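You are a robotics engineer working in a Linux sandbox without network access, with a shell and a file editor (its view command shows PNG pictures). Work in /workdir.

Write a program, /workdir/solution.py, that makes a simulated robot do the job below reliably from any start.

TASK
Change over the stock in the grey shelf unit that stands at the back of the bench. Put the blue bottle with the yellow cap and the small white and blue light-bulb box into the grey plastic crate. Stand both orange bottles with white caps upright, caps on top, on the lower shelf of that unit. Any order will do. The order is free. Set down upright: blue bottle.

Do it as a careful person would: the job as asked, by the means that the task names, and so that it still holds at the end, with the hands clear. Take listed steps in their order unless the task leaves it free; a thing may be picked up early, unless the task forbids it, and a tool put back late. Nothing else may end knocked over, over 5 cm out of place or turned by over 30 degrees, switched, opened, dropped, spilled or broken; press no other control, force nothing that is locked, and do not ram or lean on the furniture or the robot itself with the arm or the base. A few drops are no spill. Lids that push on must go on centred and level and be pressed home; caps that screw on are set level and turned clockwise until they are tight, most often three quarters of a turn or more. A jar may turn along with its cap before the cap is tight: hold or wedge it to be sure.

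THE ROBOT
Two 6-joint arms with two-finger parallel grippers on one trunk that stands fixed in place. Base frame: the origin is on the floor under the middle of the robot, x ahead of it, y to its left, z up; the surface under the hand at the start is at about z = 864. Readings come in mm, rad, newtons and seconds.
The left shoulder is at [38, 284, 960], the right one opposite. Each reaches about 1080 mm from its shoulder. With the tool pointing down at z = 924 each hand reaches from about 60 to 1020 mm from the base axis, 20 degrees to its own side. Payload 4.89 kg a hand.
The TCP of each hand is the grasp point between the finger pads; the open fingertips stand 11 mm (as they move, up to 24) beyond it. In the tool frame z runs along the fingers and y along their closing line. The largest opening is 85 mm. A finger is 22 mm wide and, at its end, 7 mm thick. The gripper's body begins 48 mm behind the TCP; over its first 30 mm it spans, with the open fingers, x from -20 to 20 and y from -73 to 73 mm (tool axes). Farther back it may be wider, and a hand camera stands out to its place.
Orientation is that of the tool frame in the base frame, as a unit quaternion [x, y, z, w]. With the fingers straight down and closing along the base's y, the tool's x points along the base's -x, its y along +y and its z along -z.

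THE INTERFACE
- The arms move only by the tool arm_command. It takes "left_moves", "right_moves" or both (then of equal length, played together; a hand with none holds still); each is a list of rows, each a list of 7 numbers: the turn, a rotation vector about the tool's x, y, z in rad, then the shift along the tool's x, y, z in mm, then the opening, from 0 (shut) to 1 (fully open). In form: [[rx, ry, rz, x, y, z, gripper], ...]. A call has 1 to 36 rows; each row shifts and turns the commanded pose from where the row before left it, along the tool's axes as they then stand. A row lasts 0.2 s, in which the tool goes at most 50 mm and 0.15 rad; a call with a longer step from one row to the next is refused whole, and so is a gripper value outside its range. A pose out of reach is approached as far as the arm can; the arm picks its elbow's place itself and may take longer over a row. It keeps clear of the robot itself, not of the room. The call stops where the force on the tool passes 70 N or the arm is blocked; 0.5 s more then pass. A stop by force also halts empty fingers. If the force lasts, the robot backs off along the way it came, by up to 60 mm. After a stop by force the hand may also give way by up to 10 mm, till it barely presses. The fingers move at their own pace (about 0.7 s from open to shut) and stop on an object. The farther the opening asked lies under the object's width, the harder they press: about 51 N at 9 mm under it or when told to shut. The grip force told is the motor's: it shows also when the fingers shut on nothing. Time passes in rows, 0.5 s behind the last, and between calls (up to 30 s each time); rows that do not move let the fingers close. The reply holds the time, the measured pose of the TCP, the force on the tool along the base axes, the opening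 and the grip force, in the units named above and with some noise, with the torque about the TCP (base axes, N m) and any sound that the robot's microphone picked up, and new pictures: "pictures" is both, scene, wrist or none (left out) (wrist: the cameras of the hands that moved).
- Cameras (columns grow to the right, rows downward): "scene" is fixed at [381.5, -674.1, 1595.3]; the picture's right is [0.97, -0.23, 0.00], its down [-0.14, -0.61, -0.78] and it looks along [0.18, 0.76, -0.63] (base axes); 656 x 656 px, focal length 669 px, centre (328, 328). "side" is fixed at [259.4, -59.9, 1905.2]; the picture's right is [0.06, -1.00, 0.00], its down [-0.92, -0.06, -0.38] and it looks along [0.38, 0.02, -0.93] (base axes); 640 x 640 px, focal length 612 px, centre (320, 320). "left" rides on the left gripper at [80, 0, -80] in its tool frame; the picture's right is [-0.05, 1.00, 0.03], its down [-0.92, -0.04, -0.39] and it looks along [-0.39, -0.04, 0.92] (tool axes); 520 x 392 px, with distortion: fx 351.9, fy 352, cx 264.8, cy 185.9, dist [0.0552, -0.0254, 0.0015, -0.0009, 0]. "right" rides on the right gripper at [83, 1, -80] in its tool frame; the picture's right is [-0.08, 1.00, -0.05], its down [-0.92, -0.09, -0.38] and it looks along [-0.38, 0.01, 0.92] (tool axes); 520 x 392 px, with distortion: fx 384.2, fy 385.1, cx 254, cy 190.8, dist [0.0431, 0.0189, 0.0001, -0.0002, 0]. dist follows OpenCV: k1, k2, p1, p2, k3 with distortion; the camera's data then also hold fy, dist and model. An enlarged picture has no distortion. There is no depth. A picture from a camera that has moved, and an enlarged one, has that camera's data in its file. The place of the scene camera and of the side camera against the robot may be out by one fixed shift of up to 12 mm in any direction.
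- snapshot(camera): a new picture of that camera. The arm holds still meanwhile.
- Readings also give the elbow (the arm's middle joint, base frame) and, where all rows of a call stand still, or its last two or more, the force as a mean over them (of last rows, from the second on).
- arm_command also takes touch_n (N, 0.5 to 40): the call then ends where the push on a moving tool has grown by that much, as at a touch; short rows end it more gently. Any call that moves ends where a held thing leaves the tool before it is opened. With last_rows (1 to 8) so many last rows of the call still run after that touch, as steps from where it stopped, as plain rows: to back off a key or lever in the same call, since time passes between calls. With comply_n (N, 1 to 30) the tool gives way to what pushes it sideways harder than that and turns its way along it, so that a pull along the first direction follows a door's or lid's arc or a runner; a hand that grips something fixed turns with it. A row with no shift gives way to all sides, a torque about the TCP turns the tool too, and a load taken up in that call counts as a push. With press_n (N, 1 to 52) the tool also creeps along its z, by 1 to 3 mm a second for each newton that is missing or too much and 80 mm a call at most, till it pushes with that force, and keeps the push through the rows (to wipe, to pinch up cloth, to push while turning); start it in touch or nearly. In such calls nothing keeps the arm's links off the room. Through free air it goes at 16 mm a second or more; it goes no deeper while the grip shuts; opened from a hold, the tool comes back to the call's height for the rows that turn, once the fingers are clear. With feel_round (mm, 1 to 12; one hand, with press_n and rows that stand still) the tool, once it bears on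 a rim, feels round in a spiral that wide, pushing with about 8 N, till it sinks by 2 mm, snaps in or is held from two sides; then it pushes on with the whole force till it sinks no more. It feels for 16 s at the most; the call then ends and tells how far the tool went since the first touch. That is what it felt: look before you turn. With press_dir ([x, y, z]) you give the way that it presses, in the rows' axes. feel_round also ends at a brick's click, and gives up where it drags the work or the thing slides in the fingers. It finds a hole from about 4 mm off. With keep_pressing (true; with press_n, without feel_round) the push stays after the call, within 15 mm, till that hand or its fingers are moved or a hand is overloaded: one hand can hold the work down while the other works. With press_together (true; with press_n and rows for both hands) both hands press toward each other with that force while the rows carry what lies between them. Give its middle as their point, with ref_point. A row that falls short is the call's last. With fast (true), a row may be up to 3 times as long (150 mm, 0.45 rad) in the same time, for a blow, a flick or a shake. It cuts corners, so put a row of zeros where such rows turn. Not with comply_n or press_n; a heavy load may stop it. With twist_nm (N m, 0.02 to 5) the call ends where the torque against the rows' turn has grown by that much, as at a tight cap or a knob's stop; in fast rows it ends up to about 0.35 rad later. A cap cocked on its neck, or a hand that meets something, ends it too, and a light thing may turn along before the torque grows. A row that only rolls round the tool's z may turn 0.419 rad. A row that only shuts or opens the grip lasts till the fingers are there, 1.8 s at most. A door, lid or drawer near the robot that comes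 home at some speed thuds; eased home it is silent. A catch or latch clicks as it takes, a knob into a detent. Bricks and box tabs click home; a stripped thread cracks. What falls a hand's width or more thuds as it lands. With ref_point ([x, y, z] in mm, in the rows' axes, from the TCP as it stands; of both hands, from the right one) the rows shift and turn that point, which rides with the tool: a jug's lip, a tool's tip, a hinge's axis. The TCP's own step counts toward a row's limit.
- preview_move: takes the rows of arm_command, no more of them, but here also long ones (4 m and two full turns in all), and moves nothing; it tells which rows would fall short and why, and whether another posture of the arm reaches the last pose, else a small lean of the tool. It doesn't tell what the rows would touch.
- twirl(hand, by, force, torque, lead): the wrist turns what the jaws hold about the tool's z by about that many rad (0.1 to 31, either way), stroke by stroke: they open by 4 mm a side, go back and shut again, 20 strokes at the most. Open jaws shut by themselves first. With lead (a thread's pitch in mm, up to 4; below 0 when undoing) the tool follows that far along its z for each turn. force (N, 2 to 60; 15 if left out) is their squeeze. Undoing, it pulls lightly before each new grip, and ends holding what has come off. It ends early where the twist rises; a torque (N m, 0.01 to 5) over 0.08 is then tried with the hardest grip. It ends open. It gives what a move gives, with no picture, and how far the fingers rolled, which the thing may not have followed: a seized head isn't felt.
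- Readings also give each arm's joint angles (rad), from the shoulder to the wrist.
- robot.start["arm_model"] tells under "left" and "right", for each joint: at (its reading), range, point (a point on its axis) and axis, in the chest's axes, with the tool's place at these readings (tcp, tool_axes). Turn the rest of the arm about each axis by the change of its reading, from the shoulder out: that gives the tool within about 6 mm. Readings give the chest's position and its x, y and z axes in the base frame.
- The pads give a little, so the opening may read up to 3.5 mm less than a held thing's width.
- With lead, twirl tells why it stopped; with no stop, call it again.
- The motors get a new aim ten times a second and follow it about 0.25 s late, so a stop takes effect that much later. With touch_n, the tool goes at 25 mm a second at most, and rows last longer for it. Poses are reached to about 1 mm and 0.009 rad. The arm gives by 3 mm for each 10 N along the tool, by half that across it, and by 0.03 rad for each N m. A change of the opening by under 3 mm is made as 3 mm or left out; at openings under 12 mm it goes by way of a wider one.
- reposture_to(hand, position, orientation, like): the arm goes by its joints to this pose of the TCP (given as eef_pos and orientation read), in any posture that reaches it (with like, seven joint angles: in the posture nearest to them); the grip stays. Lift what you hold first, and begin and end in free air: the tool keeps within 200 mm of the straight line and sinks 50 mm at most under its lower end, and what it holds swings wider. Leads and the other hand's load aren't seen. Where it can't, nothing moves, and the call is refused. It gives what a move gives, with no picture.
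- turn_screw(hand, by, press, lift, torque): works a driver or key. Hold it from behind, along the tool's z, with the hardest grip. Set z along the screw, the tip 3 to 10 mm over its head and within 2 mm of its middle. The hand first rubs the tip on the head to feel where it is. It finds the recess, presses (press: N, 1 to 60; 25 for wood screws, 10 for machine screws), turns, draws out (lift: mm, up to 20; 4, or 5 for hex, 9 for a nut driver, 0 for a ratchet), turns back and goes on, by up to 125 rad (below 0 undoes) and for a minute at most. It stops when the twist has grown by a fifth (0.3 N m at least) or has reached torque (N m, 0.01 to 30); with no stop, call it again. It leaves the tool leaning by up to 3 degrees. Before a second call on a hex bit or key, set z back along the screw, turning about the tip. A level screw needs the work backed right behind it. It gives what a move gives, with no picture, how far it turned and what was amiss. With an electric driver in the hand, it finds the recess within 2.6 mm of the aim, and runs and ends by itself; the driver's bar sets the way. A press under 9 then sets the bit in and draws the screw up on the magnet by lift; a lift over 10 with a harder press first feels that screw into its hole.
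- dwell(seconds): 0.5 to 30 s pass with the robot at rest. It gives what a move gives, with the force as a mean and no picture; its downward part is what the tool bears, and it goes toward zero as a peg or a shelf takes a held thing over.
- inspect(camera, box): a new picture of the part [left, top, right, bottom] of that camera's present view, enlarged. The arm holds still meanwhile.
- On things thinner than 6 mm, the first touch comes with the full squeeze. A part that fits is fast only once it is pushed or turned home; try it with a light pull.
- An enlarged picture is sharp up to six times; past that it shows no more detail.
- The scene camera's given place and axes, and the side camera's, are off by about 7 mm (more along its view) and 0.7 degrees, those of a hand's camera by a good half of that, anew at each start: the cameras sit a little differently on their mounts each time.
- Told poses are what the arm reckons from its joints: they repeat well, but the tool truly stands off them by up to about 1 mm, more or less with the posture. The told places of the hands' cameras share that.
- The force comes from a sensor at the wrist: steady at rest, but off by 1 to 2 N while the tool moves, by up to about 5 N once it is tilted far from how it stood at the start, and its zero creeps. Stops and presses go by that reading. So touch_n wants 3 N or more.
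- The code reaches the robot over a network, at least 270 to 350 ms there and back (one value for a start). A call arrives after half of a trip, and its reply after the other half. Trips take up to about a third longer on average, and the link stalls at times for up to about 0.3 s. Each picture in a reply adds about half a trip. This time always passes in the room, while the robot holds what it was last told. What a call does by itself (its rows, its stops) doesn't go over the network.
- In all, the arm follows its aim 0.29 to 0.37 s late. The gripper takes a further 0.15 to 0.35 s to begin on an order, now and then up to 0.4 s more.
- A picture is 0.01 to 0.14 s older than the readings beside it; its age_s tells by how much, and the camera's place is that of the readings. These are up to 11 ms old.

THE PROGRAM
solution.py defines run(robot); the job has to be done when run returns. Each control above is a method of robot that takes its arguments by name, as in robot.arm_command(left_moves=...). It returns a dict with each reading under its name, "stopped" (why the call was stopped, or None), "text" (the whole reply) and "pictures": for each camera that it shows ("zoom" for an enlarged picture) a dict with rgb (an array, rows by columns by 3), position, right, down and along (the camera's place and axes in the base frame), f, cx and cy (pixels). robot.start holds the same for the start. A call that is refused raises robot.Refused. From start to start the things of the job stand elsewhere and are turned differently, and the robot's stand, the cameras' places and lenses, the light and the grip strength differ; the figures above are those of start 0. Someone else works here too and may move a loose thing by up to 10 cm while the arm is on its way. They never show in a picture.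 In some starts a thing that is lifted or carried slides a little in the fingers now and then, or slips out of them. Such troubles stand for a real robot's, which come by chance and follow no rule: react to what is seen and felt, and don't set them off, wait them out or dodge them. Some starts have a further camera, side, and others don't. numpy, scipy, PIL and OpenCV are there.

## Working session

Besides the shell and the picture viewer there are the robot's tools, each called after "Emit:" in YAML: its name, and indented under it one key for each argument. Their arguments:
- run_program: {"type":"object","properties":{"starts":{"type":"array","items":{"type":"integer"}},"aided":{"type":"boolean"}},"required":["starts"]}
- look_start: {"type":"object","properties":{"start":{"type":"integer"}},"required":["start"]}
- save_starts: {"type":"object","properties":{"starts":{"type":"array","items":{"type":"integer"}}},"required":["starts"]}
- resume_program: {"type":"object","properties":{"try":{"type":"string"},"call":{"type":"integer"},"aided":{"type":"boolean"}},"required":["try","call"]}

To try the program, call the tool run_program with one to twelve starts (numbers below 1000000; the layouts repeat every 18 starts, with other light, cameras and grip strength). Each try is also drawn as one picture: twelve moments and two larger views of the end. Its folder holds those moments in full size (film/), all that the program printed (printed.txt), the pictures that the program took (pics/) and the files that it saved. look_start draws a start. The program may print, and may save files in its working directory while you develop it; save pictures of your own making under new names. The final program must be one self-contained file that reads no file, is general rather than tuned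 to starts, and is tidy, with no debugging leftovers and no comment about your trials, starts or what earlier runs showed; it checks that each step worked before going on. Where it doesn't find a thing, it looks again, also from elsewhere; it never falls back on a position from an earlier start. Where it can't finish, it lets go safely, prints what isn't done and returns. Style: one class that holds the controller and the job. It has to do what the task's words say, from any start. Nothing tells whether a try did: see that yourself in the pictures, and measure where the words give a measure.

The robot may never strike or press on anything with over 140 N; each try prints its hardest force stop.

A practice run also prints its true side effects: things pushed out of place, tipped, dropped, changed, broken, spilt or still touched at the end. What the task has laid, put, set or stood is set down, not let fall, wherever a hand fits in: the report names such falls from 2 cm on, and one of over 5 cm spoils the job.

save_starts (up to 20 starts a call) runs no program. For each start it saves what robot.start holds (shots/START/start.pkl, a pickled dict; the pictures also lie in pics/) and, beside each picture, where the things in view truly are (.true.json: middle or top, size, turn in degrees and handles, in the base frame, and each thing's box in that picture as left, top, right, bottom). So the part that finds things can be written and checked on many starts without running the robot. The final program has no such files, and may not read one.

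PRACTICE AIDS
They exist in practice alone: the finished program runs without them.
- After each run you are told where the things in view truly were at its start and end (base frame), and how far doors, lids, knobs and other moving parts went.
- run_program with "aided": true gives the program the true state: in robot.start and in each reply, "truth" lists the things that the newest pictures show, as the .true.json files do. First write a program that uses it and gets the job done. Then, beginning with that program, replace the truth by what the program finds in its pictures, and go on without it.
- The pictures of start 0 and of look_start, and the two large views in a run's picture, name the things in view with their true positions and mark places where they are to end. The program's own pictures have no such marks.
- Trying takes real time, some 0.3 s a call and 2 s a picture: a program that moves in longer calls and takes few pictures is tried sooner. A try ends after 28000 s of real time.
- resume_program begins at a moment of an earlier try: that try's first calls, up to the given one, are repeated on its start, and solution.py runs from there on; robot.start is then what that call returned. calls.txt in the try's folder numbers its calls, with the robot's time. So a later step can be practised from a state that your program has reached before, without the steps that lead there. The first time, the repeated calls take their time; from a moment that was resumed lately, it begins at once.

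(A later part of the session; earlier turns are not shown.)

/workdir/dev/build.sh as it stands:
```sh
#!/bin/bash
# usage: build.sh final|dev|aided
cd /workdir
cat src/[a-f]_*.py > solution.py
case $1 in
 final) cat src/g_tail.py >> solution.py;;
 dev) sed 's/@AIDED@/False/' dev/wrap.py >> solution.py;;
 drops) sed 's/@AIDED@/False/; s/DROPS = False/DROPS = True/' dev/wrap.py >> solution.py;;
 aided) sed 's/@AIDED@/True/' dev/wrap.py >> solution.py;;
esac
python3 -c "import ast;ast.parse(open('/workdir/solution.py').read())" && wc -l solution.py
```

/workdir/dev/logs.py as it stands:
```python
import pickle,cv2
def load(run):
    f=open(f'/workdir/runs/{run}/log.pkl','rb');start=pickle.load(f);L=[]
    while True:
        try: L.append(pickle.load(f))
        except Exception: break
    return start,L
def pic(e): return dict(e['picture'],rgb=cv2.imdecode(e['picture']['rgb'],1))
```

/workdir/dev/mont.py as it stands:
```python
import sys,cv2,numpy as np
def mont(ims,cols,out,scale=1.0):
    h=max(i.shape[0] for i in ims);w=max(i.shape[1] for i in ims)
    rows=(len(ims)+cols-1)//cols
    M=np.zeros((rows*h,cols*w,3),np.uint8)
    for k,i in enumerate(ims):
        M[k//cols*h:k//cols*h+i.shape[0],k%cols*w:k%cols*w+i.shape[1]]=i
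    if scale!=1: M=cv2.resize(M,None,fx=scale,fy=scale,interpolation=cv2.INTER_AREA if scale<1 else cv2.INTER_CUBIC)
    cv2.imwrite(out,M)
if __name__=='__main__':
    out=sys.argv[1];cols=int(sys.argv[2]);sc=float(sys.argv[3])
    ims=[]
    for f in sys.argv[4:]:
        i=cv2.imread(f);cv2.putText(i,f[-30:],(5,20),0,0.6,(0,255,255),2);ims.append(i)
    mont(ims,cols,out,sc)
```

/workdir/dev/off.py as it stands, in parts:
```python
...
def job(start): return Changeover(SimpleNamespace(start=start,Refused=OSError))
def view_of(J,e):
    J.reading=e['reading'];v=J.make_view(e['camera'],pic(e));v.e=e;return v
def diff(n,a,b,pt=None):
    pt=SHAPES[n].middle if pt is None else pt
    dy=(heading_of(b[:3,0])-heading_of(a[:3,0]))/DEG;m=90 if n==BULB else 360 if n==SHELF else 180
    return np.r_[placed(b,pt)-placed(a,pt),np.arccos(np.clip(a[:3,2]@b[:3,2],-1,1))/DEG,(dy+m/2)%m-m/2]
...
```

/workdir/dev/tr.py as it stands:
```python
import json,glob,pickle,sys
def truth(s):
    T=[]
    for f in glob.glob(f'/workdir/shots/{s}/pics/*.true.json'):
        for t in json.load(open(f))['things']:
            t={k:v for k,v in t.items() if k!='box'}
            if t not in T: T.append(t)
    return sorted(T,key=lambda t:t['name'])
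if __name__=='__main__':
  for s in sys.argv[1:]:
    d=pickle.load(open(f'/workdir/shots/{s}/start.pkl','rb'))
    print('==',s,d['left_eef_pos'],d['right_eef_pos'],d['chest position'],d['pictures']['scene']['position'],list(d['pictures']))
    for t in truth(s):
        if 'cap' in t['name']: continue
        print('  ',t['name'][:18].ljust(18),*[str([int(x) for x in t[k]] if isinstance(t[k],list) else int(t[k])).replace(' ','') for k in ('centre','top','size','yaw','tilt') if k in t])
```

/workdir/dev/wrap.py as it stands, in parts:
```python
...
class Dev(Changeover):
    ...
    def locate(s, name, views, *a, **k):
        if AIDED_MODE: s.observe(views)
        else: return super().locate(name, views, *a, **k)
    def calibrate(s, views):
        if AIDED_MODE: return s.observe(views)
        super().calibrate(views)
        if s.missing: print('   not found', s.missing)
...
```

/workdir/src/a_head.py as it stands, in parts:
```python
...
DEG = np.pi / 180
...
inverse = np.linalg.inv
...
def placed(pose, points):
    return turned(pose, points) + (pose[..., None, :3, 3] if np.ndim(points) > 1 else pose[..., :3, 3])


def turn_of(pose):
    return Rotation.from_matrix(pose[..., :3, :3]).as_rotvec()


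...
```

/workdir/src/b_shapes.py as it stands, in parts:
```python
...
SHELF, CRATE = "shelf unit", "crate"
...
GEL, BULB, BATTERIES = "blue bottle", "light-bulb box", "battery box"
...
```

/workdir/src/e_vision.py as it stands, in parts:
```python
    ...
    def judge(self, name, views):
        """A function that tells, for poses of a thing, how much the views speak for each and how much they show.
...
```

View /workdir/pics/see.png

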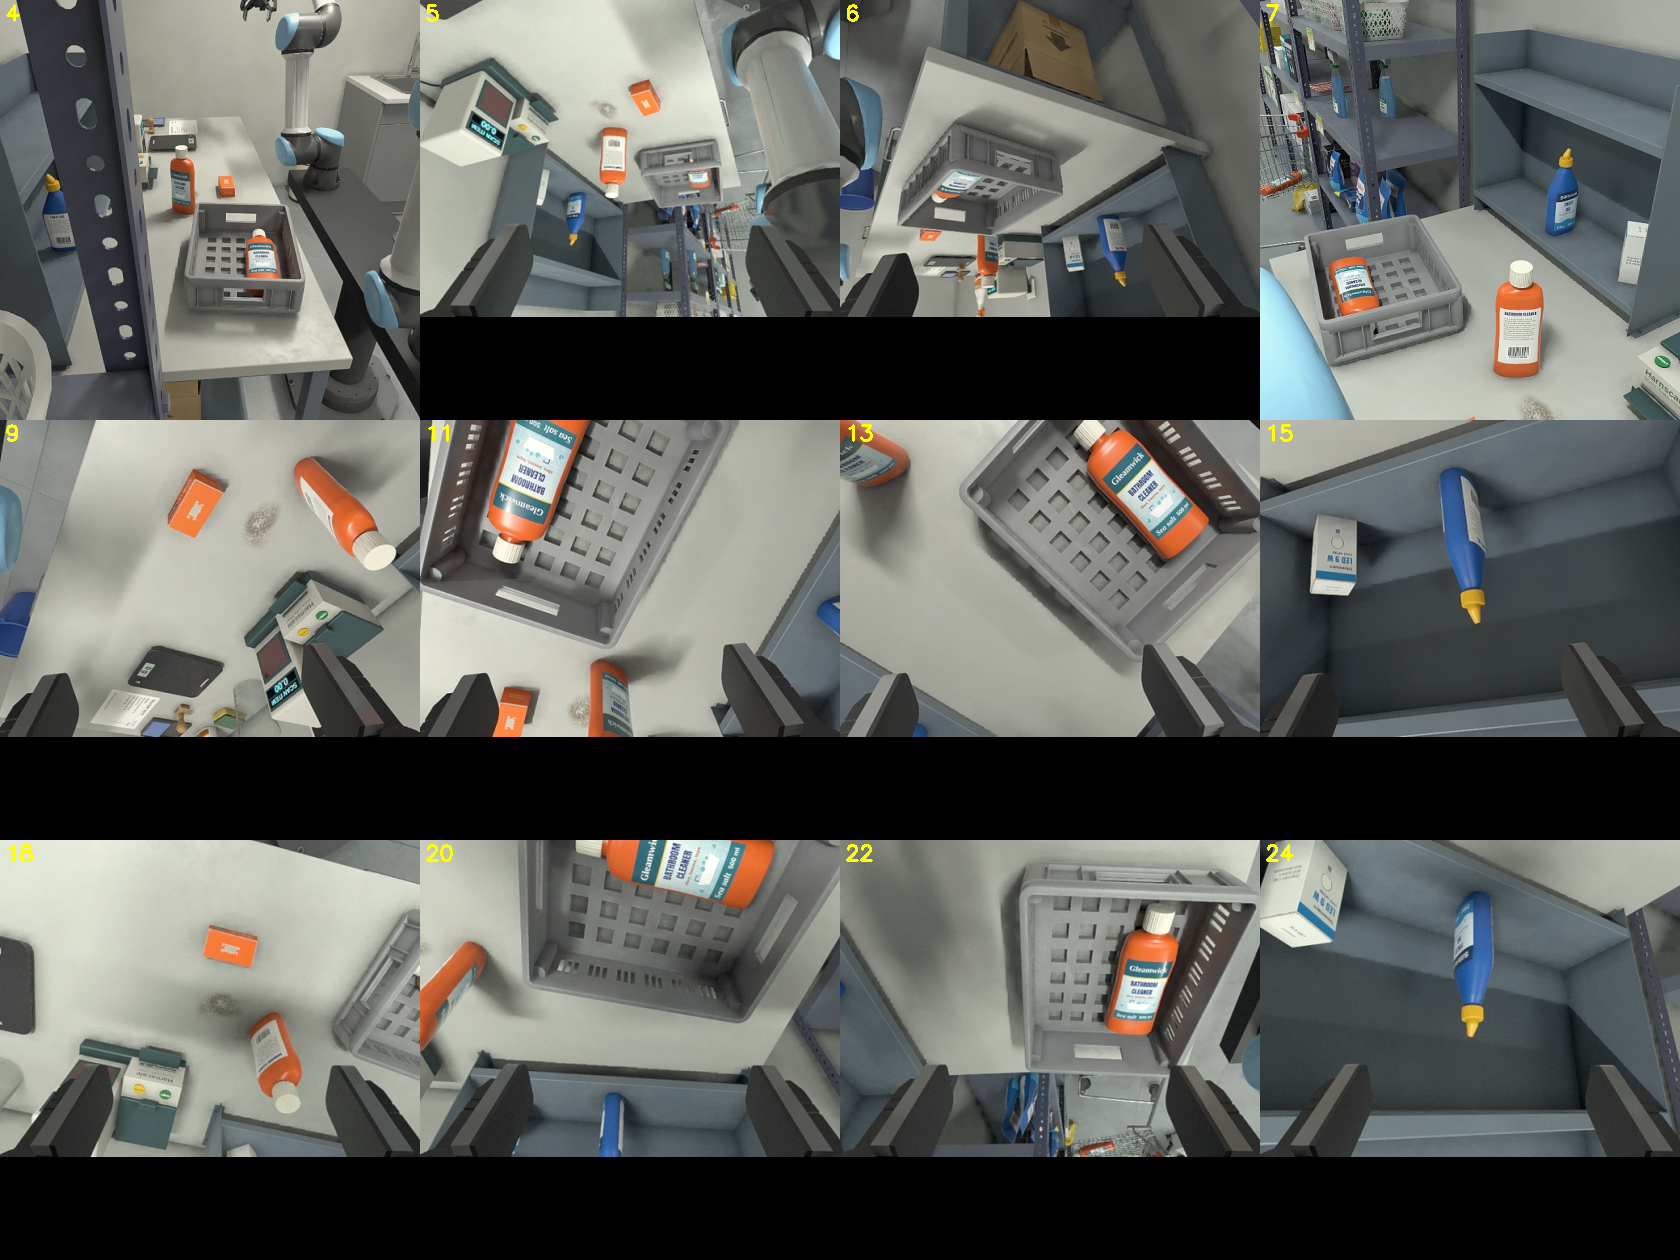

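Emit:
run_program:
  starts: [713,716]
  aided: true

```text
start 713: the program ran to its end; ended at 514 s after 290 calls; force stops 0; side effects: tote was pushed out of place; picture: runs/031_start713/film.png
truly, at the start (base frame, mm): bathroom cleaner bottle middle [673.0, 277.0, 903.0], turned 56.0 degrees; lower display shelf top [966.0, 211.0, 938.0], turned -83.0 degrees; boxed bulb middle [958.0, 110.0, 995.0], turned 46.0 degrees; tote top [644.0, 234.0, 880.0], turned 146.0 degrees; toilet gel bottle middle [948.0, 409.0, 1032.0], turned 177.0 degrees; bathroom cleaner bottle middle [540.0, -227.0, 981.0], turned -21.0 degrees; bathroom cleaner cap middle [540.0, -227.0, 1082.0], turned -21.0 degrees; bathroom cleaner cap middle [589.0, 334.0, 903.0], turned 56.0 degrees; grey tote middle [644.0, 234.0, 923.0], turned 146.0 degrees; toilet gel cap middle [948.0, 409.0, 1133.0], turned 177.0 degrees
truly, at the end (base frame, mm): bathroom cleaner bottle middle [964.0, 192.0, 1051.0], turned -26.0 degrees; lower display shelf top [966.0, 211.0, 938.0], turned -83.0 degrees; boxed bulb middle [684.0, 190.0, 937.0]; tote top [666.0, 291.0, 880.0], turned 144.0 degrees; toilet gel bottle middle [545.0, 294.0, 974.0], turned -169.0 degrees; bathroom cleaner bottle middle [989.0, -27.0, 1051.0], turned -29.0 degrees; toilet gel cap middle [545.0, 294.0, 1075.0], turned -169.0 degrees; battery box middle [563.0, -456.0, 888.0], turned -83.0 degrees
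truly, parts that move: print key slides from 0 (shut) to 2 (open) mm: -0 at the start, -0 to -0 on the way, -0 at the end; left bench drawer slides from 0 (shut) to 330 (open) mm: 0 at the start, 0 to 0 on the way, 0 at the end; clear key slides from 0 (shut) to 2 (open) mm: -0 at the start, -0 to -0 on the way, -0 at the end; labeller roll lid turns from 0 (shut) to 105 (open) degrees: -0 at the start, -0 to -0 on the way, -0 at the end
#30 g11 secon l z150 m-19
#78 g20 blue  l z184 m-23
#128 g29 light l z85 m-26
#176 g38 first l z215 m-27
   g43 missing {'light-bulb box'}
   g43 #204 moved crate [24.2 58.6 -1.6] tilt 0.3 yaw -2
   g43 #204 moved first o* [ 1.1  0.9 -2.2] tilt 46.9 yaw -6
   g43 #204 moved blue bo [23.  61.2 -0.1] tilt 0.2 yaw 0
   g43 #204 ERROR light-b [-17.9 -55.8   1.4] tilt 1.0 yaw 3
carry: there is no place for the first orange bottle as it is held
   g44 missing set()
   g44 #208 moved light-b [18.4 55.5 -0.6] tilt 1.0 yaw -3
carry: there is no place for the first orange bottle as it is held
   set down #226 (4) dz -14.1 dF [-0.4 -0.1  7.8]
#242 g50 first l z150 m-9
   set down #276 (3) dz -7.3 dF [ 0.7 -0.3  6.5]
The stock is changed over.
calls 290 robot 511 real 997 cpu 135

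start 716: the program ran to its end; ended at 579 s after 267 calls; force stops 0; side effects: none; picture: runs/031_start716/film.png
truly, at the start (base frame, mm): bathroom cleaner bottle middle [446.0, 175.0, 898.0], turned 172.0 degrees; lower display shelf top [967.0, 122.0, 934.0], turned -90.0 degrees; boxed bulb middle [968.0, -110.0, 991.0], turned -138.0 degrees; tote top [498.0, 168.0, 876.0], turned -98.0 degrees; toilet gel bottle middle [955.0, 122.0, 1028.0], turned 3.0 degrees; bathroom cleaner bottle middle [645.0, -144.0, 977.0], turned 151.0 degrees; bathroom cleaner cap middle [645.0, -144.0, 1078.0], turned 151.0 degrees; grey tote middle [498.0, 168.0, 919.0], turned -98.0 degrees; battery box middle [484.0, -268.0, 884.0], turned -90.0 degrees; bathroom cleaner cap middle [432.0, 75.0, 898.0], turned 172.0 degrees; print key middle [797.0, -326.0, 966.0], slid to -0.0 (shut 0.0, open 2.0); clear key middle [797.0, -381.0, 966.0], slid to -0.0 (shut 0.0, open 2.0)
truly, at the end (base frame, mm): bathroom cleaner bottle middle [945.0, 321.0, 1047.0], turned -100.0 degrees; lower display shelf top [967.0, 122.0, 934.0], turned -90.0 degrees; boxed bulb middle [487.0, 95.0, 933.0]; tote top [498.0, 168.0, 876.0], turned -98.0 degrees; toilet gel bottle middle [548.0, 263.0, 970.0], turned -12.0 degrees; bathroom cleaner bottle middle [961.0, -38.0, 1047.0], turned 135.0 degrees; toilet gel cap middle [548.0, 263.0, 1071.0], turned -12.0 degrees
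truly, parts that move: print key slides from 0 (shut) to 2 (open) mm: -0 at the start, -0 to -0 on the way, -0 at the end; clear key slides from 0 (shut) to 2 (open) mm: -0 at the start, -0 to -0 on the way, -0 at the end; left bench drawer slides from 0 (shut) to 330 (open) mm: 0 at the start, 0 to 0 on the way, 0 at the end; order carton front flap turns from -90 (shut) to 60 (open) degrees: 6 at the start, 6 to 6 on the way, 6 at the end; labeller roll lid turns from 0 (shut) to 105 (open) degrees: -0 at the start, -0 to -0 on the way, -0 at the end
   not found {'light-bulb box'}
   g11 #32 ERROR light-b [-57.3 389.6 -27.5] tilt 89.8 yaw -22
   g13 #37 ERROR light-b [-57.3 389.6 -27.5] tilt 89.8 yaw -22
   g22 missing set()
   g22 #59 moved light-b [  57.2 -389.1   27.4] tilt 89.9 yaw 22
#59 g22 secon l z215 m-16
   g23 missing {'light-bulb box'}
   g27 missing set()
   g30 missing {'light-bulb box'}
   g33 missing set()
#117 g33 light l z85 m-9
#165 g42 blue  l z184 m-9
#215 g51 first r z215 m-8
The stock is changed over.
calls 267 robot 577 real 953 cpu 204
```

```bash
cd /workdir && dev/build.sh final && cat dev/t_cal.py dev/mk_surveys.py dev/par.sh dev/hist.py dev/show.py
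```

```text
1345 solution.py
"""t_cal.py scale seeds...: survey with fresh camera errors"""
exec(open('/workdir/dev/off.py').read())
F=sorted(glob.glob('/workdir/dev/surveys/*.pkl'));scale=float(sys.argv[1])
for seed in map(int,sys.argv[2:]):
    st,E,T,M=pickle.load(open(F[seed%1000%len(F)],'rb'));J=job(st);r=np.random.default_rng(seed);J.random=r;t=time.time()
    noside=r.random()<.5;V=[view_of(J,e) for e in E if not(noside and e['camera']=='side')]
    for c in M:
        e=r.normal(size=6)*scale*((.25,.25,.25,2.6,2.6,5) if c in HANDS else (.42,.42,.42,7,7,8))
        for v in V:
            if v.camera==c and scale: v.told=make_pose(e[3:],e[:3]*DEG)@M[c]@v.told
    err=lambda n,P:min((diff(n,T[m],P[n]) for m in T if SHAPES[m] is SHAPES[n]),key=lambda d:norm(d[:3]),default=np.zeros(5))
    J.locate(SHELF,[v for v in V if v.e["group"]==1],trust=0)
    s='%d %s%s'%(seed,F[seed%1000%len(F)][-7:-4],'-'*noside)
    if SHELF in J.missing: print('!!!',s,'no shelf %.2f'%J.trace[0].quality,err(SHELF,{SHELF:J.trace[0].pose}),flush=True);continue
    s+=' first %.0f'%norm(err(SHELF,J.poses)[:3]);fit=J.fit
    def f(poses,views,reaches,cameras=()):
        global s
        P=fit(poses,views,reaches,cameras)
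        if cameras: s+=' |'+' '.join('%.0f'%norm(err(n,P)[:3]) if n in P else '-' for n in SHAPES)
        return P
    J.fit=f;J.calibrate(V)
    D=np.array([err(n,J.poses) for n in J.poses]);bad=J.missing-{BATTERIES} or norm(D[:,:3]).max()>5 or abs(D[:,3:]).max()>4
    q=[(lambda e,a:e/(a+.05))(*J.judge(n,V)(J.poses[n][None],3)[:,0]) if n in J.poses else 0 for n in SHAPES]
    print('!!!'*bool(bad),s,' q',' '.join('%.0f'%(100*x) for x in q),'%.0fs'%(time.time()-t),flush=True)
"""collect the survey views of every logged run, with true poses and mounts fitted to them"""
exec(open('/workdir/dev/off.py').read())
from fake import layout
os.makedirs('/workdir/dev/surveys',exist_ok=True);M={}
for p in sorted(glob.glob('/workdir/runs/*/log.pkl')):
    run=p.split('/')[-2];out=f'/workdir/dev/surveys/{run}.pkl'
    if run<'009': continue
    if not os.path.exists(out):
        st,L=load(run);E=[e for e in L if e['group']<=10]
        if len(E)<11: continue
        J=job(st);T=layout(int(run.split('start')[1])%18);V=[view_of(J,e) for e in E]
        J.poses=dict(T);J.surveyed=True;fr=J.freedom;J.freedom=lambda n,P:(fr(n,P)[0],fr(n,P)[1]*.02)
        J.fit(dict(T),V,(30,25,20,14,10,7,5,4),list(J.cameras))
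        pickle.dump((st,E,T,J.mounts),open(out,'wb'))
    for c,m in pickle.load(open(out,'rb'))[3].items(): M.setdefault(c in HANDS,[]).append(np.r_[turn_of(m)/DEG,m[:3,3]])
np.set_printoptions(precision=2)
for k,v in M.items(): print(k,len(v),np.sqrt(np.mean(np.square(v),0)),np.abs(v).max(0))
#!/bin/bash
# par.sh "command" first last
cd /workdir; $1 $(seq $2 2 $3) > /tmp/a.txt 2>&1 & $1 $(seq $(($2+1)) 2 $3) > /tmp/b.txt 2>&1; wait; cat /tmp/a.txt /tmp/b.txt > /tmp/all.txt
echo "$(grep -c . /tmp/all.txt) cases, $(grep -c '!!!' /tmp/all.txt) bad"; grep '!!!\|Error' /tmp/all.txt
"""hist.py run name [g0 g1]: estimate of a thing before each group"""
exec(open('/workdir/dev/off.py').read())
st,L=load(sys.argv[1]);n=[k for k in SHAPES if k.startswith(sys.argv[2])][0];last=None;J=job(st)
g0,g1=map(int,sys.argv[3:5]) if len(sys.argv)>3 else (0,999)
for e in L:
    if e['group']==last or not g0<=e['group']<=g1: continue
    last=e['group'];J.reading=e['reading'];P=e['poses'].get(n)
    print('g%d #%d'%(last,e['call']),'L',sd(J.state('left')),'R',sd(J.state('right')),None if P is None else (placed(P,SHAPES[n].middle).round(),round(heading_of(P[:3,0])/DEG),round(np.arccos(min(1,P[2,2]))/DEG)),e['load'] and e['load']['name'][:5],'w%.0f %.0f'%(e['reading']['left_grip_width'],e['reading']['right_grip_width']),'MISS'*(n in e['missing']))
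"""show.py run name g0 g1 ...: truth green, estimate after the group magenta"""
exec(open('/workdir/dev/off.py').read())
run=sys.argv[1];st,L=load(run);J=job(st);J.surveyed=True;ims=[]
n=[k for k in SHAPES if k.startswith(sys.argv[2])][0]
for g in map(int,sys.argv[3:]):
    E=[e for e in L if e['group']==g];T={}
    for e in E: T.update(e['truth'])
    N=[e for e in L if e['group']==g+1];after=(N or E)[0]
    P=after['poses'].get(n)
    J.mounts=after['mounts'];J.poses=dict(E[0]['poses'])
    V=[view_of(J,e) for e in E]
    if E[0]['load'] and E[0]['load']['name']==n:
        ld=E[0]['load'];J.load=SimpleNamespace(**ld);J.missing=set(E[0]['missing']);J.observe(V);P=J.poses[n]
    for v in V:
        Ps=[T.get(n,P),P];im=draw(J,v,n,Ps);R=J.judge(n,[v])(np.array(Ps),3)
        if R[1].max()<.03: continue
        cv2.putText(im,f'g{g} {v.camera} '+' '.join('%.2f/%.1f'%tuple(x) for x in R.T),(3,14),0,.48,(0,255,255),1,cv2.LINE_AA);ims.append(im)
mont(ims,4,'/workdir/pics/see.png')
```

```bash
cd /workdir && cat > /tmp/t716.py <<'E'
exec(open('/workdir/dev/off.py').read())
st,L=load('031_start716');J=job(st)
E=[e for e in L if e['group']<=10];V=[view_of(J,e) for e in E];T={}
for e in E:T.update(e['truth'])
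J.locate(SHELF,[v for v in V if v.e['group']==1],trust=0)
loc=J.locate
def l(n,views,trust=1):
    loc(n,views,trust)
    if n in (BULB,SHELF):
        print(n,J.surveyed,[(diff(n,T[n],t.pose).round().tolist(),round(t.evidence,2),round(t.shown,2),round(t.quality,2)) for t in J.trace])
        if n==BULB: print('   truth',[ (v.camera[:2],*J.judge(n,[v])(T[n][None],3 if J.surveyed else 8)[:,0].round(2).tolist()) for v in V if J.judge(n,[v])(T[n][None],8)[1,0]>.02])
J.locate=l
J.calibrate(V)
for c,m in J.mounts.items(): print(c,turn_of(m)/DEG,m[:3,3])
print(placed(inverse(T[SHELF]),T[BULB][:3,3]))
E
python3 /tmp/t716.py; python3 dev/hist.py 031_start716 light 10 36 | cut -c1-150;  python3 dev/show.py 031_start716 light 11 15 19 23
```

```text
shelf unit False [([10.0, -1.0, 6.0, 0.0, -1.0], np.float64(1.29), np.float64(6.18), np.float64(0.21)), ([10.0, -1.0, 6.0, 0.0, -1.0], np.float64(1.29), np.float64(6.18), np.float64(0.21)), ([5.0, -2.0, 2.0, 0.0, -1.0], np.float64(1.3), np.float64(6.26), np.float64(0.21))]
light-bulb box False [([-31.0, 391.0, -37.0, 90.0, -18.0], np.float64(1.35), np.float64(8.13), np.float64(0.16))]
   truth [('sc', -0.36, 0.82), ('ri', 0.15, 0.42), ('le', 0.18, 0.93), ('si', 0.16, 0.63), ('le', 0.2, 0.93), ('ri', 0.09, 0.18), ('ri', 0.32, 0.91), ('sc', -0.38, 0.82), ('si', 0.16, 0.63)]
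shelf unit False [([-0.0, 1.0, -0.0, 0.0, -1.0], np.float64(1.43), np.float64(6.03), np.float64(0.24)), ([-0.0, 1.0, -0.0, 0.0, -1.0], np.float64(1.43), np.float64(6.03), np.float64(0.24)), ([1.0, 2.0, -0.0, 0.0, -0.0], np.float64(1.45), np.float64(5.99), np.float64(0.24))]
light-bulb box False [([-37.0, 387.0, -27.0, 90.0, -16.0], np.float64(0.19), np.float64(8.93), np.float64(0.02)), ([-37.0, 387.0, -27.0, 90.0, -16.0], np.float64(0.19), np.float64(8.93), np.float64(0.02)), ([-53.0, 388.0, -34.0, 90.0, -29.0], np.float64(1.22), np.float64(9.3), np.float64(0.13))]
   truth [('sc', -0.3, 0.89), ('ri', 0.16, 0.37), ('le', 0.23, 0.97), ('si', 0.21, 0.67), ('le', 0.26, 1.0), ('ri', 0.12, 0.19), ('ri', 0.33, 0.85), ('sc', -0.3, 0.89), ('si', 0.21, 0.67)]
shelf unit True [([-0.0, 1.0, -0.0, 0.0, -0.0], np.float64(1.35), np.float64(6.0), np.float64(0.22)), ([-0.0, 1.0, -0.0, 0.0, -0.0], np.float64(1.35), np.float64(5.99), np.float64(0.22)), ([-0.0, 1.0, -0.0, 0.0, -0.0], np.float64(1.35), np.float64(6.0), np.float64(0.22))]
light-bulb box True [([-56.0, 388.0, -28.0, 90.0, -23.0], np.float64(-0.07), np.float64(9.41), np.float64(-0.01)), ([-57.0, 388.0, -28.0, 90.0, -22.0], np.float64(-0.07), np.float64(9.43), np.float64(-0.01)), ([-71.0, 430.0, -28.0, 90.0, -22.0], np.float64(-0.12), np.float64(9.02), np.float64(-0.01)), ([-0.0, 0.0, 0.0, 0.0, -1.0], np.float64(1.22), np.float64(6.31), np.float64(0.19)), ([-0.0, 0.0, -0.0, 0.0, -1.0], np.float64(1.24), np.float64(6.31), np.float64(0.2))]
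   truth [('sc', -0.39, 0.89), ('ri', 0.19, 0.35), ('le', 0.29, 0.96), ('si', 0.34, 0.58), ('le', 0.39, 1.0), ('ri', 0.12, 0.19), ('ri', 0.33, 0.85), ('sc', -0.39, 0.89), ('si', 0.34, 0.58)]
scene [ 0.3 -0.3 -0.2] [ -9.5   2.5 -13.7]
right [-0.3 -0.3 -0. ] [-2.9  0.1 -2. ]
left [-0.3 -0.2  0.1] [ 1.   0.4 -3.7]
side [-0.1  0.2 -0.3] [ 2.5 -3.2  8.9]
[   1.  -232.    69.5]
g10 #27 L [ 436  557 1229  -53   55] R [ 318 -726 1401   62   55] None None w85 85 MISS
g11 #29 L [ 436  557 1229  -53   55] R [ 318 -726 1401   62   55] (array([911., 280., 963.]), -160, 90) None w85 85 MISS
g12 #34 L [ 699  414 1134  -40   45] R [ 318 -726 1401   62   55] (array([911., 280., 963.]), -160, 90) None w85 85 MISS
g13 #36 L [ 800  206 1236   21   75] R [ 318 -726 1401   62   55] (array([911., 280., 963.]), -160, 90) None w85 85 MISS
g14 #39 L [ 381 -164 1298  -58   75] R [ 318 -726 1401   62   55] (array([911., 280., 963.]), -160, 90) None w85 85 MISS
g15 #41 L [ 532  176 1249  -69   90] R [ 318 -726 1401   62   55] (array([911., 280., 963.]), -160, 90) None w85 85 MISS
g16 #43 L [ 619  105 1255   26  105] R [ 318 -726 1401   62   55] (array([911., 280., 963.]), -160, 90) None w85 85 MISS
g17 #45 L [ 677  183 1225  -18   45] R [ 318 -726 1401   62   55] (array([911., 280., 963.]), -160, 90) None w85 85 MISS
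g18 #49 L [ 435  557 1232  -59   55] R [ 424 -302 1339   15   90] (array([911., 280., 963.]), -160, 90) None w85 85 MISS
g19 #51 L [ 435  557 1232  -59   55] R [ 440  132 1228    6   75] (array([911., 280., 963.]), -160, 90) None w85 85 MISS
g20 #53 L [ 435  556 1232  -59   55] R [ 561   64 1252   86   90] (array([911., 280., 963.]), -160, 90) None w85 85 MISS
g21 #55 L [ 435  556 1232  -59   55] R [ 702  -11 1232   31   45] (array([911., 280., 963.]), -160, 90) None w85 85 MISS
g22 #58 L [ 435  556 1232  -59   55] R [ 318 -728 1398   65   55] (array([911., 280., 963.]), -160, 90) None w85 85 MISS
g23 #62 L [ 437   73 1034  -98   90] R [ 318 -728 1398   65   55] (array([ 968., -110.,  991.]), 41, 0) None w67 85 
g24 #66 L [440  74 954 -98  90] R [ 318 -728 1398   65   55] (array([ 968., -110.,  991.]), 41, 0) None w67 85 MISS
g25 #70 L [440  74 904 -98  90] R [ 318 -728 1398   65   55] (array([ 968., -110.,  991.]), 41, 0) None w67 85 MISS
g26 #78 L [ 450  154 1066  -98   45] R [ 318 -728 1398   65   55] (array([ 968., -110.,  991.]), 41, 0) secon w36 85 MISS
g27 #84 L [ 834  276 1197  -18   18] R [ 318 -728 1398   65   55] (array([ 968., -110.,  991.]), 41, 0) secon w36 85 MISS
g28 #89 L [ 937  326 1162    0   13] R [ 318 -728 1398   65   55] (array([ 970., -108.,  990.]), 42, 0) secon w36 85 
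g29 #100 L [ 937  325 1150    0   13] R [ 318 -728 1398   65   55] (array([ 970., -108.,  990.]), 42, 0) None w67 85 
g30 #104 L [ 820  326 1178    0   13] R [ 318 -728 1398   65   55] (array([ 970., -108.,  990.]), 42, 0) None w67 85 
g31 #108 L [ 437  558 1233  -57   55] R [ 318 -728 1398   65   55] (array([ 970., -108.,  990.]), 42, 0) None w67 85 MISS
g32 #114 L [ 436  558 1232  -57   55] R [ 729  -42 1163  -11   45] (array([ 970., -108.,  990.]), 42, 0) None w67 85 MISS
g33 #116 L [ 436  558 1233  -57   55] R [ 796 -202 1224   34   60] (array([ 970., -108.,  990.]), 42, 0) None w67 85 MISS
g34 #120 L [ 892  -21 1088  -48   30] R [ 318 -728 1400   62   55] (array([ 968., -109.,  991.]), 132, 0) None w85 85 
g35 #124 L [ 938  -74 1047  -48   30] R [ 318 -727 1400   62   55] (array([ 969., -110.,  991.]), 132, 0) None w85 85 
g36 #128 L [ 966 -106 1021  -48   30] R [ 318 -727 1400   62   55] (array([ 969., -110.,  991.]), 132, 0) None w85 85 
```

View /workdir/pics/see.png

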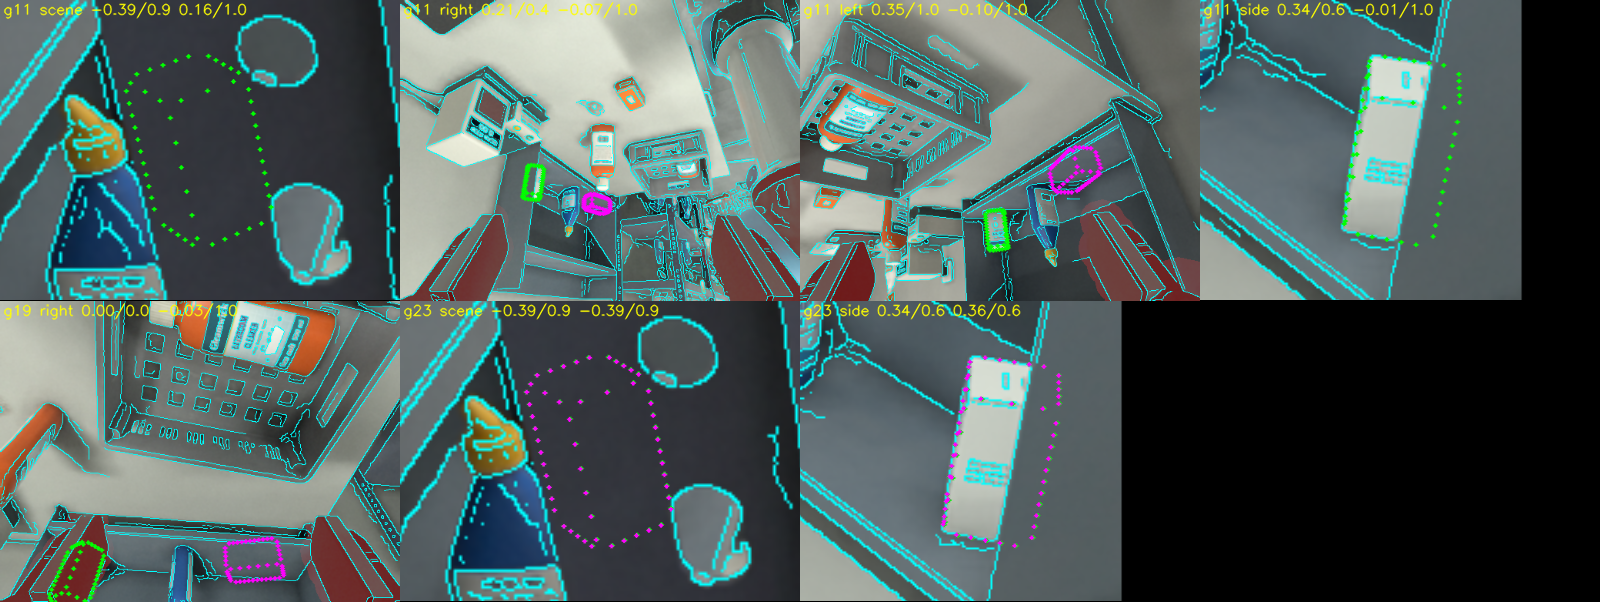

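Emit:
save_starts:
  starts: [2000,2001,2002,2003,2004,2005,2006,2007,2008,2009,2010,2011,2012,2013,2014,2015,2016,2017,2018,2019]

```text
shots/2000: start.pkl, pics/000_scene.true.json, pics/000_right.true.json, pics/000_left.true.json, pics/000_side.true.json
shots/2001: start.pkl, pics/000_scene.true.json, pics/000_right.true.json, pics/000_left.true.json, pics/000_side.true.json
shots/2002: start.pkl, pics/000_scene.true.json, pics/000_right.true.json, pics/000_left.true.json, pics/000_side.true.json
shots/2003: start.pkl, pics/000_scene.true.json, pics/000_right.true.json, pics/000_left.true.json, pics/000_side.true.json
shots/2004: start.pkl, pics/000_scene.true.json, pics/000_right.true.json, pics/000_left.true.json, pics/000_side.true.json
shots/2005: start.pkl, pics/000_scene.true.json, pics/000_right.true.json, pics/000_left.true.json, pics/000_side.true.json
shots/2006: start.pkl, pics/000_scene.true.json, pics/000_right.true.json, pics/000_left.true.json, pics/000_side.true.json
shots/2007: start.pkl, pics/000_scene.true.json, pics/000_right.true.json, pics/000_left.true.json, pics/000_side.true.json
shots/2008: start.pkl, pics/000_scene.true.json, pics/000_right.true.json, pics/000_left.true.json, pics/000_side.true.json
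shots/2009: start.pkl, pics/000_scene.true.json, pics/000_right.true.json, pics/000_left.true.json, pics/000_side.true.json
shots/2010: start.pkl, pics/000_scene.true.json, pics/000_right.true.json, pics/000_left.true.json, pics/000_side.true.json
shots/2011: start.pkl, pics/000_scene.true.json, pics/000_right.true.json, pics/000_left.true.json, pics/000_side.true.json
shots/2012: start.pkl, pics/000_scene.true.json, pics/000_right.true.json, pics/000_left.true.json, pics/000_side.true.json
shots/2013: start.pkl, pics/000_scene.true.json, pics/000_right.true.json, pics/000_left.true.json, pics/000_side.true.json
shots/2014: start.pkl, pics/000_scene.true.json, pics/000_right.true.json, pics/000_left.true.json, pics/000_side.true.json
shots/2015: start.pkl, pics/000_scene.true.json, pics/000_right.true.json, pics/000_left.true.json, pics/000_side.true.json
shots/2016: start.pkl, pics/000_scene.true.json, pics/000_right.true.json, pics/000_left.true.json, pics/000_side.true.json
shots/2017: start.pkl, pics/000_scene.true.json, pics/000_right.true.json, pics/000_left.true.json, pics/000_side.true.json
shots/2018: start.pkl, pics/000_scene.true.json, pics/000_right.true.json, pics/000_left.true.json, pics/000_side.true.json
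shots/2019: start.pkl, pics/000_scene.true.json, pics/000_right.true.json, pics/000_left.true.json, pics/000_side.true.json
```

Emit:
save_starts:
  starts: [2020,2021,2022,2023,2024,2025,2026,2027,2028,2029,2030,2031,2032,2033,2034,2035,2036,2037,2038,2039]

```text
shots/2020: start.pkl, pics/000_scene.true.json, pics/000_right.true.json, pics/000_left.true.json, pics/000_side.true.json
shots/2021: start.pkl, pics/000_scene.true.json, pics/000_right.true.json, pics/000_left.true.json, pics/000_side.true.json
shots/2022: start.pkl, pics/000_scene.true.json, pics/000_right.true.json, pics/000_left.true.json, pics/000_side.true.json
shots/2023: start.pkl, pics/000_scene.true.json, pics/000_right.true.json, pics/000_left.true.json, pics/000_side.true.json
shots/2024: start.pkl, pics/000_scene.true.json, pics/000_right.true.json, pics/000_left.true.json, pics/000_side.true.json
shots/2025: start.pkl, pics/000_scene.true.json, pics/000_right.true.json, pics/000_left.true.json, pics/000_side.true.json
shots/2026: start.pkl, pics/000_scene.true.json, pics/000_right.true.json, pics/000_left.true.json, pics/000_side.true.json
shots/2027: start.pkl, pics/000_scene.true.json, pics/000_right.true.json, pics/000_left.true.json, pics/000_side.true.json
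shots/2028: start.pkl, pics/000_scene.true.json, pics/000_right.true.json, pics/000_left.true.json, pics/000_side.true.json
shots/2029: start.pkl, pics/000_scene.true.json, pics/000_right.true.json, pics/000_left.true.json, pics/000_side.true.json
shots/2030: start.pkl, pics/000_scene.true.json, pics/000_right.true.json, pics/000_left.true.json, pics/000_side.true.json
shots/2031: start.pkl, pics/000_scene.true.json, pics/000_right.true.json, pics/000_left.true.json, pics/000_side.true.json
shots/2032: start.pkl, pics/000_scene.true.json, pics/000_right.true.json, pics/000_left.true.json, pics/000_side.true.json
shots/2033: start.pkl, pics/000_scene.true.json, pics/000_right.true.json, pics/000_left.true.json, pics/000_side.true.json
shots/2034: start.pkl, pics/000_scene.true.json, pics/000_right.true.json, pics/000_left.true.json, pics/000_side.true.json
shots/2035: start.pkl, pics/000_scene.true.json, pics/000_right.true.json, pics/000_left.true.json, pics/000_side.true.json
shots/2036: start.pkl, pics/000_scene.true.json, pics/000_right.true.json, pics/000_left.true.json, pics/000_side.true.json
shots/2037: start.pkl, pics/000_scene.true.json, pics/000_right.true.json, pics/000_left.true.json, pics/000_side.true.json
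shots/2038: start.pkl, pics/000_scene.true.json, pics/000_right.true.json, pics/000_left.true.json, pics/000_side.true.json
shots/2039: start.pkl, pics/000_scene.true.json, pics/000_right.true.json, pics/000_left.true.json, pics/000_side.true.json
```

```bash
cd /workdir && cat dev/fake.py dev/all.sh; ls shots | tr '\n' ' '
```

```text
import sys,pickle,time;sys.path.insert(0,'/workdir/dev')
from tr import truth
exec(compile(''.join(open(f'/workdir/src/{f}.py').read() for f in ('a_head','b_shapes','c_robot','d_class','f_job')),'all','exec'))
np.set_printoptions(suppress=True,precision=1,linewidth=170)
lp=lambda *a:level_pose(np.array([*a[:3],a[3]*DEG]))
def layout(s):
    P=layout1(s);Q=layout1(s+18)
    c=[k for k in SHAPES if k in P and k in Q][0]
    for k in Q: P.setdefault(k,P[c]@inverse(Q[c])@Q[k])
    L=lp(0,-52,35,-90)@make_pose(turn=(-np.pi/2,0,0))@make_pose((0,0,-113))
    if CRATE not in P: P[CRATE]=P[CLEANERS[1]]@inverse(L)
    P.setdefault(CLEANERS[1],P[CRATE]@L)
    return P
def layout1(s):
    P={}
    for t in truth(s):
        n=t['name']
        if 'yaw' not in t:
            if 'bulb' not in n: continue
            c=np.array(t['corners']);c=c[c[:,2]<c[:,2].mean()];d=c[1:]-c[0];t=dict(t,yaw=heading_of(d[norm(d).argmin()])/DEG,tilt=0,size=[60,60,115])
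        if n=='lower display shelf': P[SHELF]=lp(*(np.array(t['top'])-70*UP),t['yaw']+90)
        elif 'centre' in t and 'cap' not in n and n[:4] in('bath','batt','boxe','grey','toil'):
            k={'bathroom cleaner bottle':CLEANERS[t['tilt']>45],'battery box':BATTERIES,'boxed bulb':BULB,'grey tote':CRATE,'toilet gel bottle':GEL}[n]
            P[k]=lp(*t['centre'],t['yaw'])@make_pose(turn=(-t['tilt']*DEG,0,0))@make_pose((0,0,-t['size'][2]/2))
    return P
def rand_layout(seed):
    r=np.random.default_rng(seed);U=r.uniform
    sh=inverse(lp(U(-1030,-860),U(-195,-10),-U(850,868),U(-7,7)))
    while True:
        P={SHELF:sh,CRATE:sh@lp(U(-470,-297),U(-142,162),0,U(-180,180)),GEL:sh@lp(U(-49,55),U(-28,241),70,U(-180,180)),BULB:sh@lp(U(-43,40),U(-267,22),70,U(-180,180)),
         CLEANERS[0]:sh@lp(U(-600,-320),U(-643,-64),0,U(-180,180)),BATTERIES:sh@lp(U(-580,-305),U(-610,-320),0,U(-180,180))}
        ok=norm(P[GEL][:2,3]-P[BULB][:2,3])>100
        for n in P:
            if n==SHELF: continue
            pts=placed(P[n],SHAPES[n].outline[:,:3]);pts[:,2]=P[n][2,3]+(60 if n==CRATE else 30)
            if distance_to([s for m in P if m!=n for s in solids_of(P[m],SHAPES[m].blocks)],pts).min()<(4 if n in(GEL,BULB) else 20): ok=False
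        if ok: break
    P[CLEANERS[1]]=P[CRATE]@lp(0,-52,35,-90)@make_pose(turn=(-np.pi/2,0,0))@make_pose((0,0,-113))
    return P
import os;VERB=os.environ.get('V')
class Fake:
    class Refused(Exception): pass
    def __init__(s,n):
        s.start=pickle.load(open(f'/workdir/shots/{n}/start.pkl','rb'));s.r=dict(s.start);s.t=0;s.touch=False
    def arm_command(s,touch_n=None,**k):
        (key,rows),=k.items();h=key[:-6];r=s.r=dict(s.r);r['stopped']=None;assert 1<=len(rows)<=36
        T=make_pose(r[h+'_eef_pos'],Rotation.from_quat(r[h+'_orientation']).as_rotvec());J=s.job
        for row in rows:
            assert norm(np.array(row[:3]))<=.15 and norm(np.array(row[3:6]))<=50,row
            T=T@make_pose(row[3:6],row[:3]);s.t+=.2
            if J.load and touch_n:
                c=placed(T@J.load.grip,SHAPES[J.load.name].corners)
                if distance_to(J.obstacles(h,[J.load.name]),c).min()<=0: r['stopped']='touch';s.touch=True;break
        if not J.load: s.touch=False
        r[h+'_eef_pos']=T[:3,3];r[h+'_orientation']=Rotation.from_matrix(T[:3,:3]).as_quat();s.t+=.8
        w=rows[-1][6]*85;r[h+'_grip_width']=w or J.cur.hold.width;r[h+'_grip_force']=7;r[h+'_ft_force']=[0,0,5.*s.touch]
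        return r
sd=lambda s:np.r_[s[:3],s[3:]/DEG].round().astype(int)
class J(Changeover):
    def look(s,c): return []
    def observe(s,v): pass
    def take_stock(s): pass
    def locate(s,n,v,**k): s.poses.setdefault(n,s.P[n]);s.missing.discard(n)
    def settled(s,n,p): return p
    def calibrate(s,v): s.surveyed=True;s.poses=s.P;s.missing-=set(s.P)
    def viewpoint(s,h,t,*a):
        v=super().viewpoint(h,t,*a)
        if v is None or VERB: print('   view',h,np.array(a)/(DEG,DEG,1),v is not None and (sd(v),round(norm(v[:3]-t))))
        return v
    def transfer(s,g):
        s.cur=g;s.log=[];print(f'  {g.name[:6]:6} {g.hand[0]} z{g.hold.point[2]:.0f} {sd(g.state)[3:]} m{g.merit:.0f} {sd(g.state-g.square)[:4] if (g.state!=g.square).any() else ""} arc{len(s.lift_path(g))-6}',end=' ')
        try: super().transfer(g)
        finally: print(' '.join(s.log))
    def set_down(s,*a):
        super().set_down(*a);n=s.load.name
        s.log.append(f'-> {sd(s.state(s.load.hand))[3:]} {placed(inverse(s.poses[SHELF if n in CLEANERS else CRATE]),s.poses[n][:3,3]).round().astype(int)}')
    def follow(s,h,path,*a,**k):
        g=s.present_room(h)(path).min(1);L=apart(path[1:],path[:-1])
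        if hasattr(s,'log') and (L.sum()>1500 or s.load and L.sum()>800 or g.min()<4 and L.sum()>35 and a!=(8,)): s.log.append(f'{"L" if s.load else "e"}{L.sum():.0f}/{g.min():.0f}/{L[g[1:]<15].sum():.0f}')
        return super().follow(h,path,*a,**k)
if __name__=='__main__':
  for n in map(int,sys.argv[1:]):
    F=Fake(n if n<100 else n%12);j=F.job=J(F);j.P=layout(n) if n<100 else rand_layout(n);t=time.time();print('==',n,[k for k in SHAPES if k not in j.P] or '')
    j.run();print(f'   cpu {time.time()-t:.0f} robot {F.t:.0f}')
#!/bin/bash
# offline planning check: all.sh first last
export OMP_NUM_THREADS=1 OPENBLAS_NUM_THREADS=1; cd /workdir
python3 dev/fake.py $(seq $1 2 $2) > /tmp/a.txt 2>&1 &  python3 dev/fake.py $(seq $(($1+1)) 2 $2) > /tmp/b.txt 2>&1; wait
cat /tmp/a.txt /tmp/b.txt | grep -v "changed over" | grep -v -E " m-([0-9]|1[0-9]|2[0-2]) [^/]*$" | sed "s/arc[01] //; s/  */ /g; s/\['battery box'\]//" | tr '\n' '|' | sed 's/|==/\n/g'
0 1 10 1002 11 12 13 14 15 16 17 18 19 2 20 2000 2001 2002 2003 2004 2005 2006 2007 2008 2009 2010 2011 2012 2013 2014 2015 2016 2017 2018 2019 2020 2021 2022 2023 2024 2025 2026 2027 2028 2029 2030 2031 2032 2033 2034 2035 2036 2037 2038 2039 21 22 23 24 25 26 27 28 29 3 30 31 32 33 34 35 4 48 5 6 7 8 9 
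```

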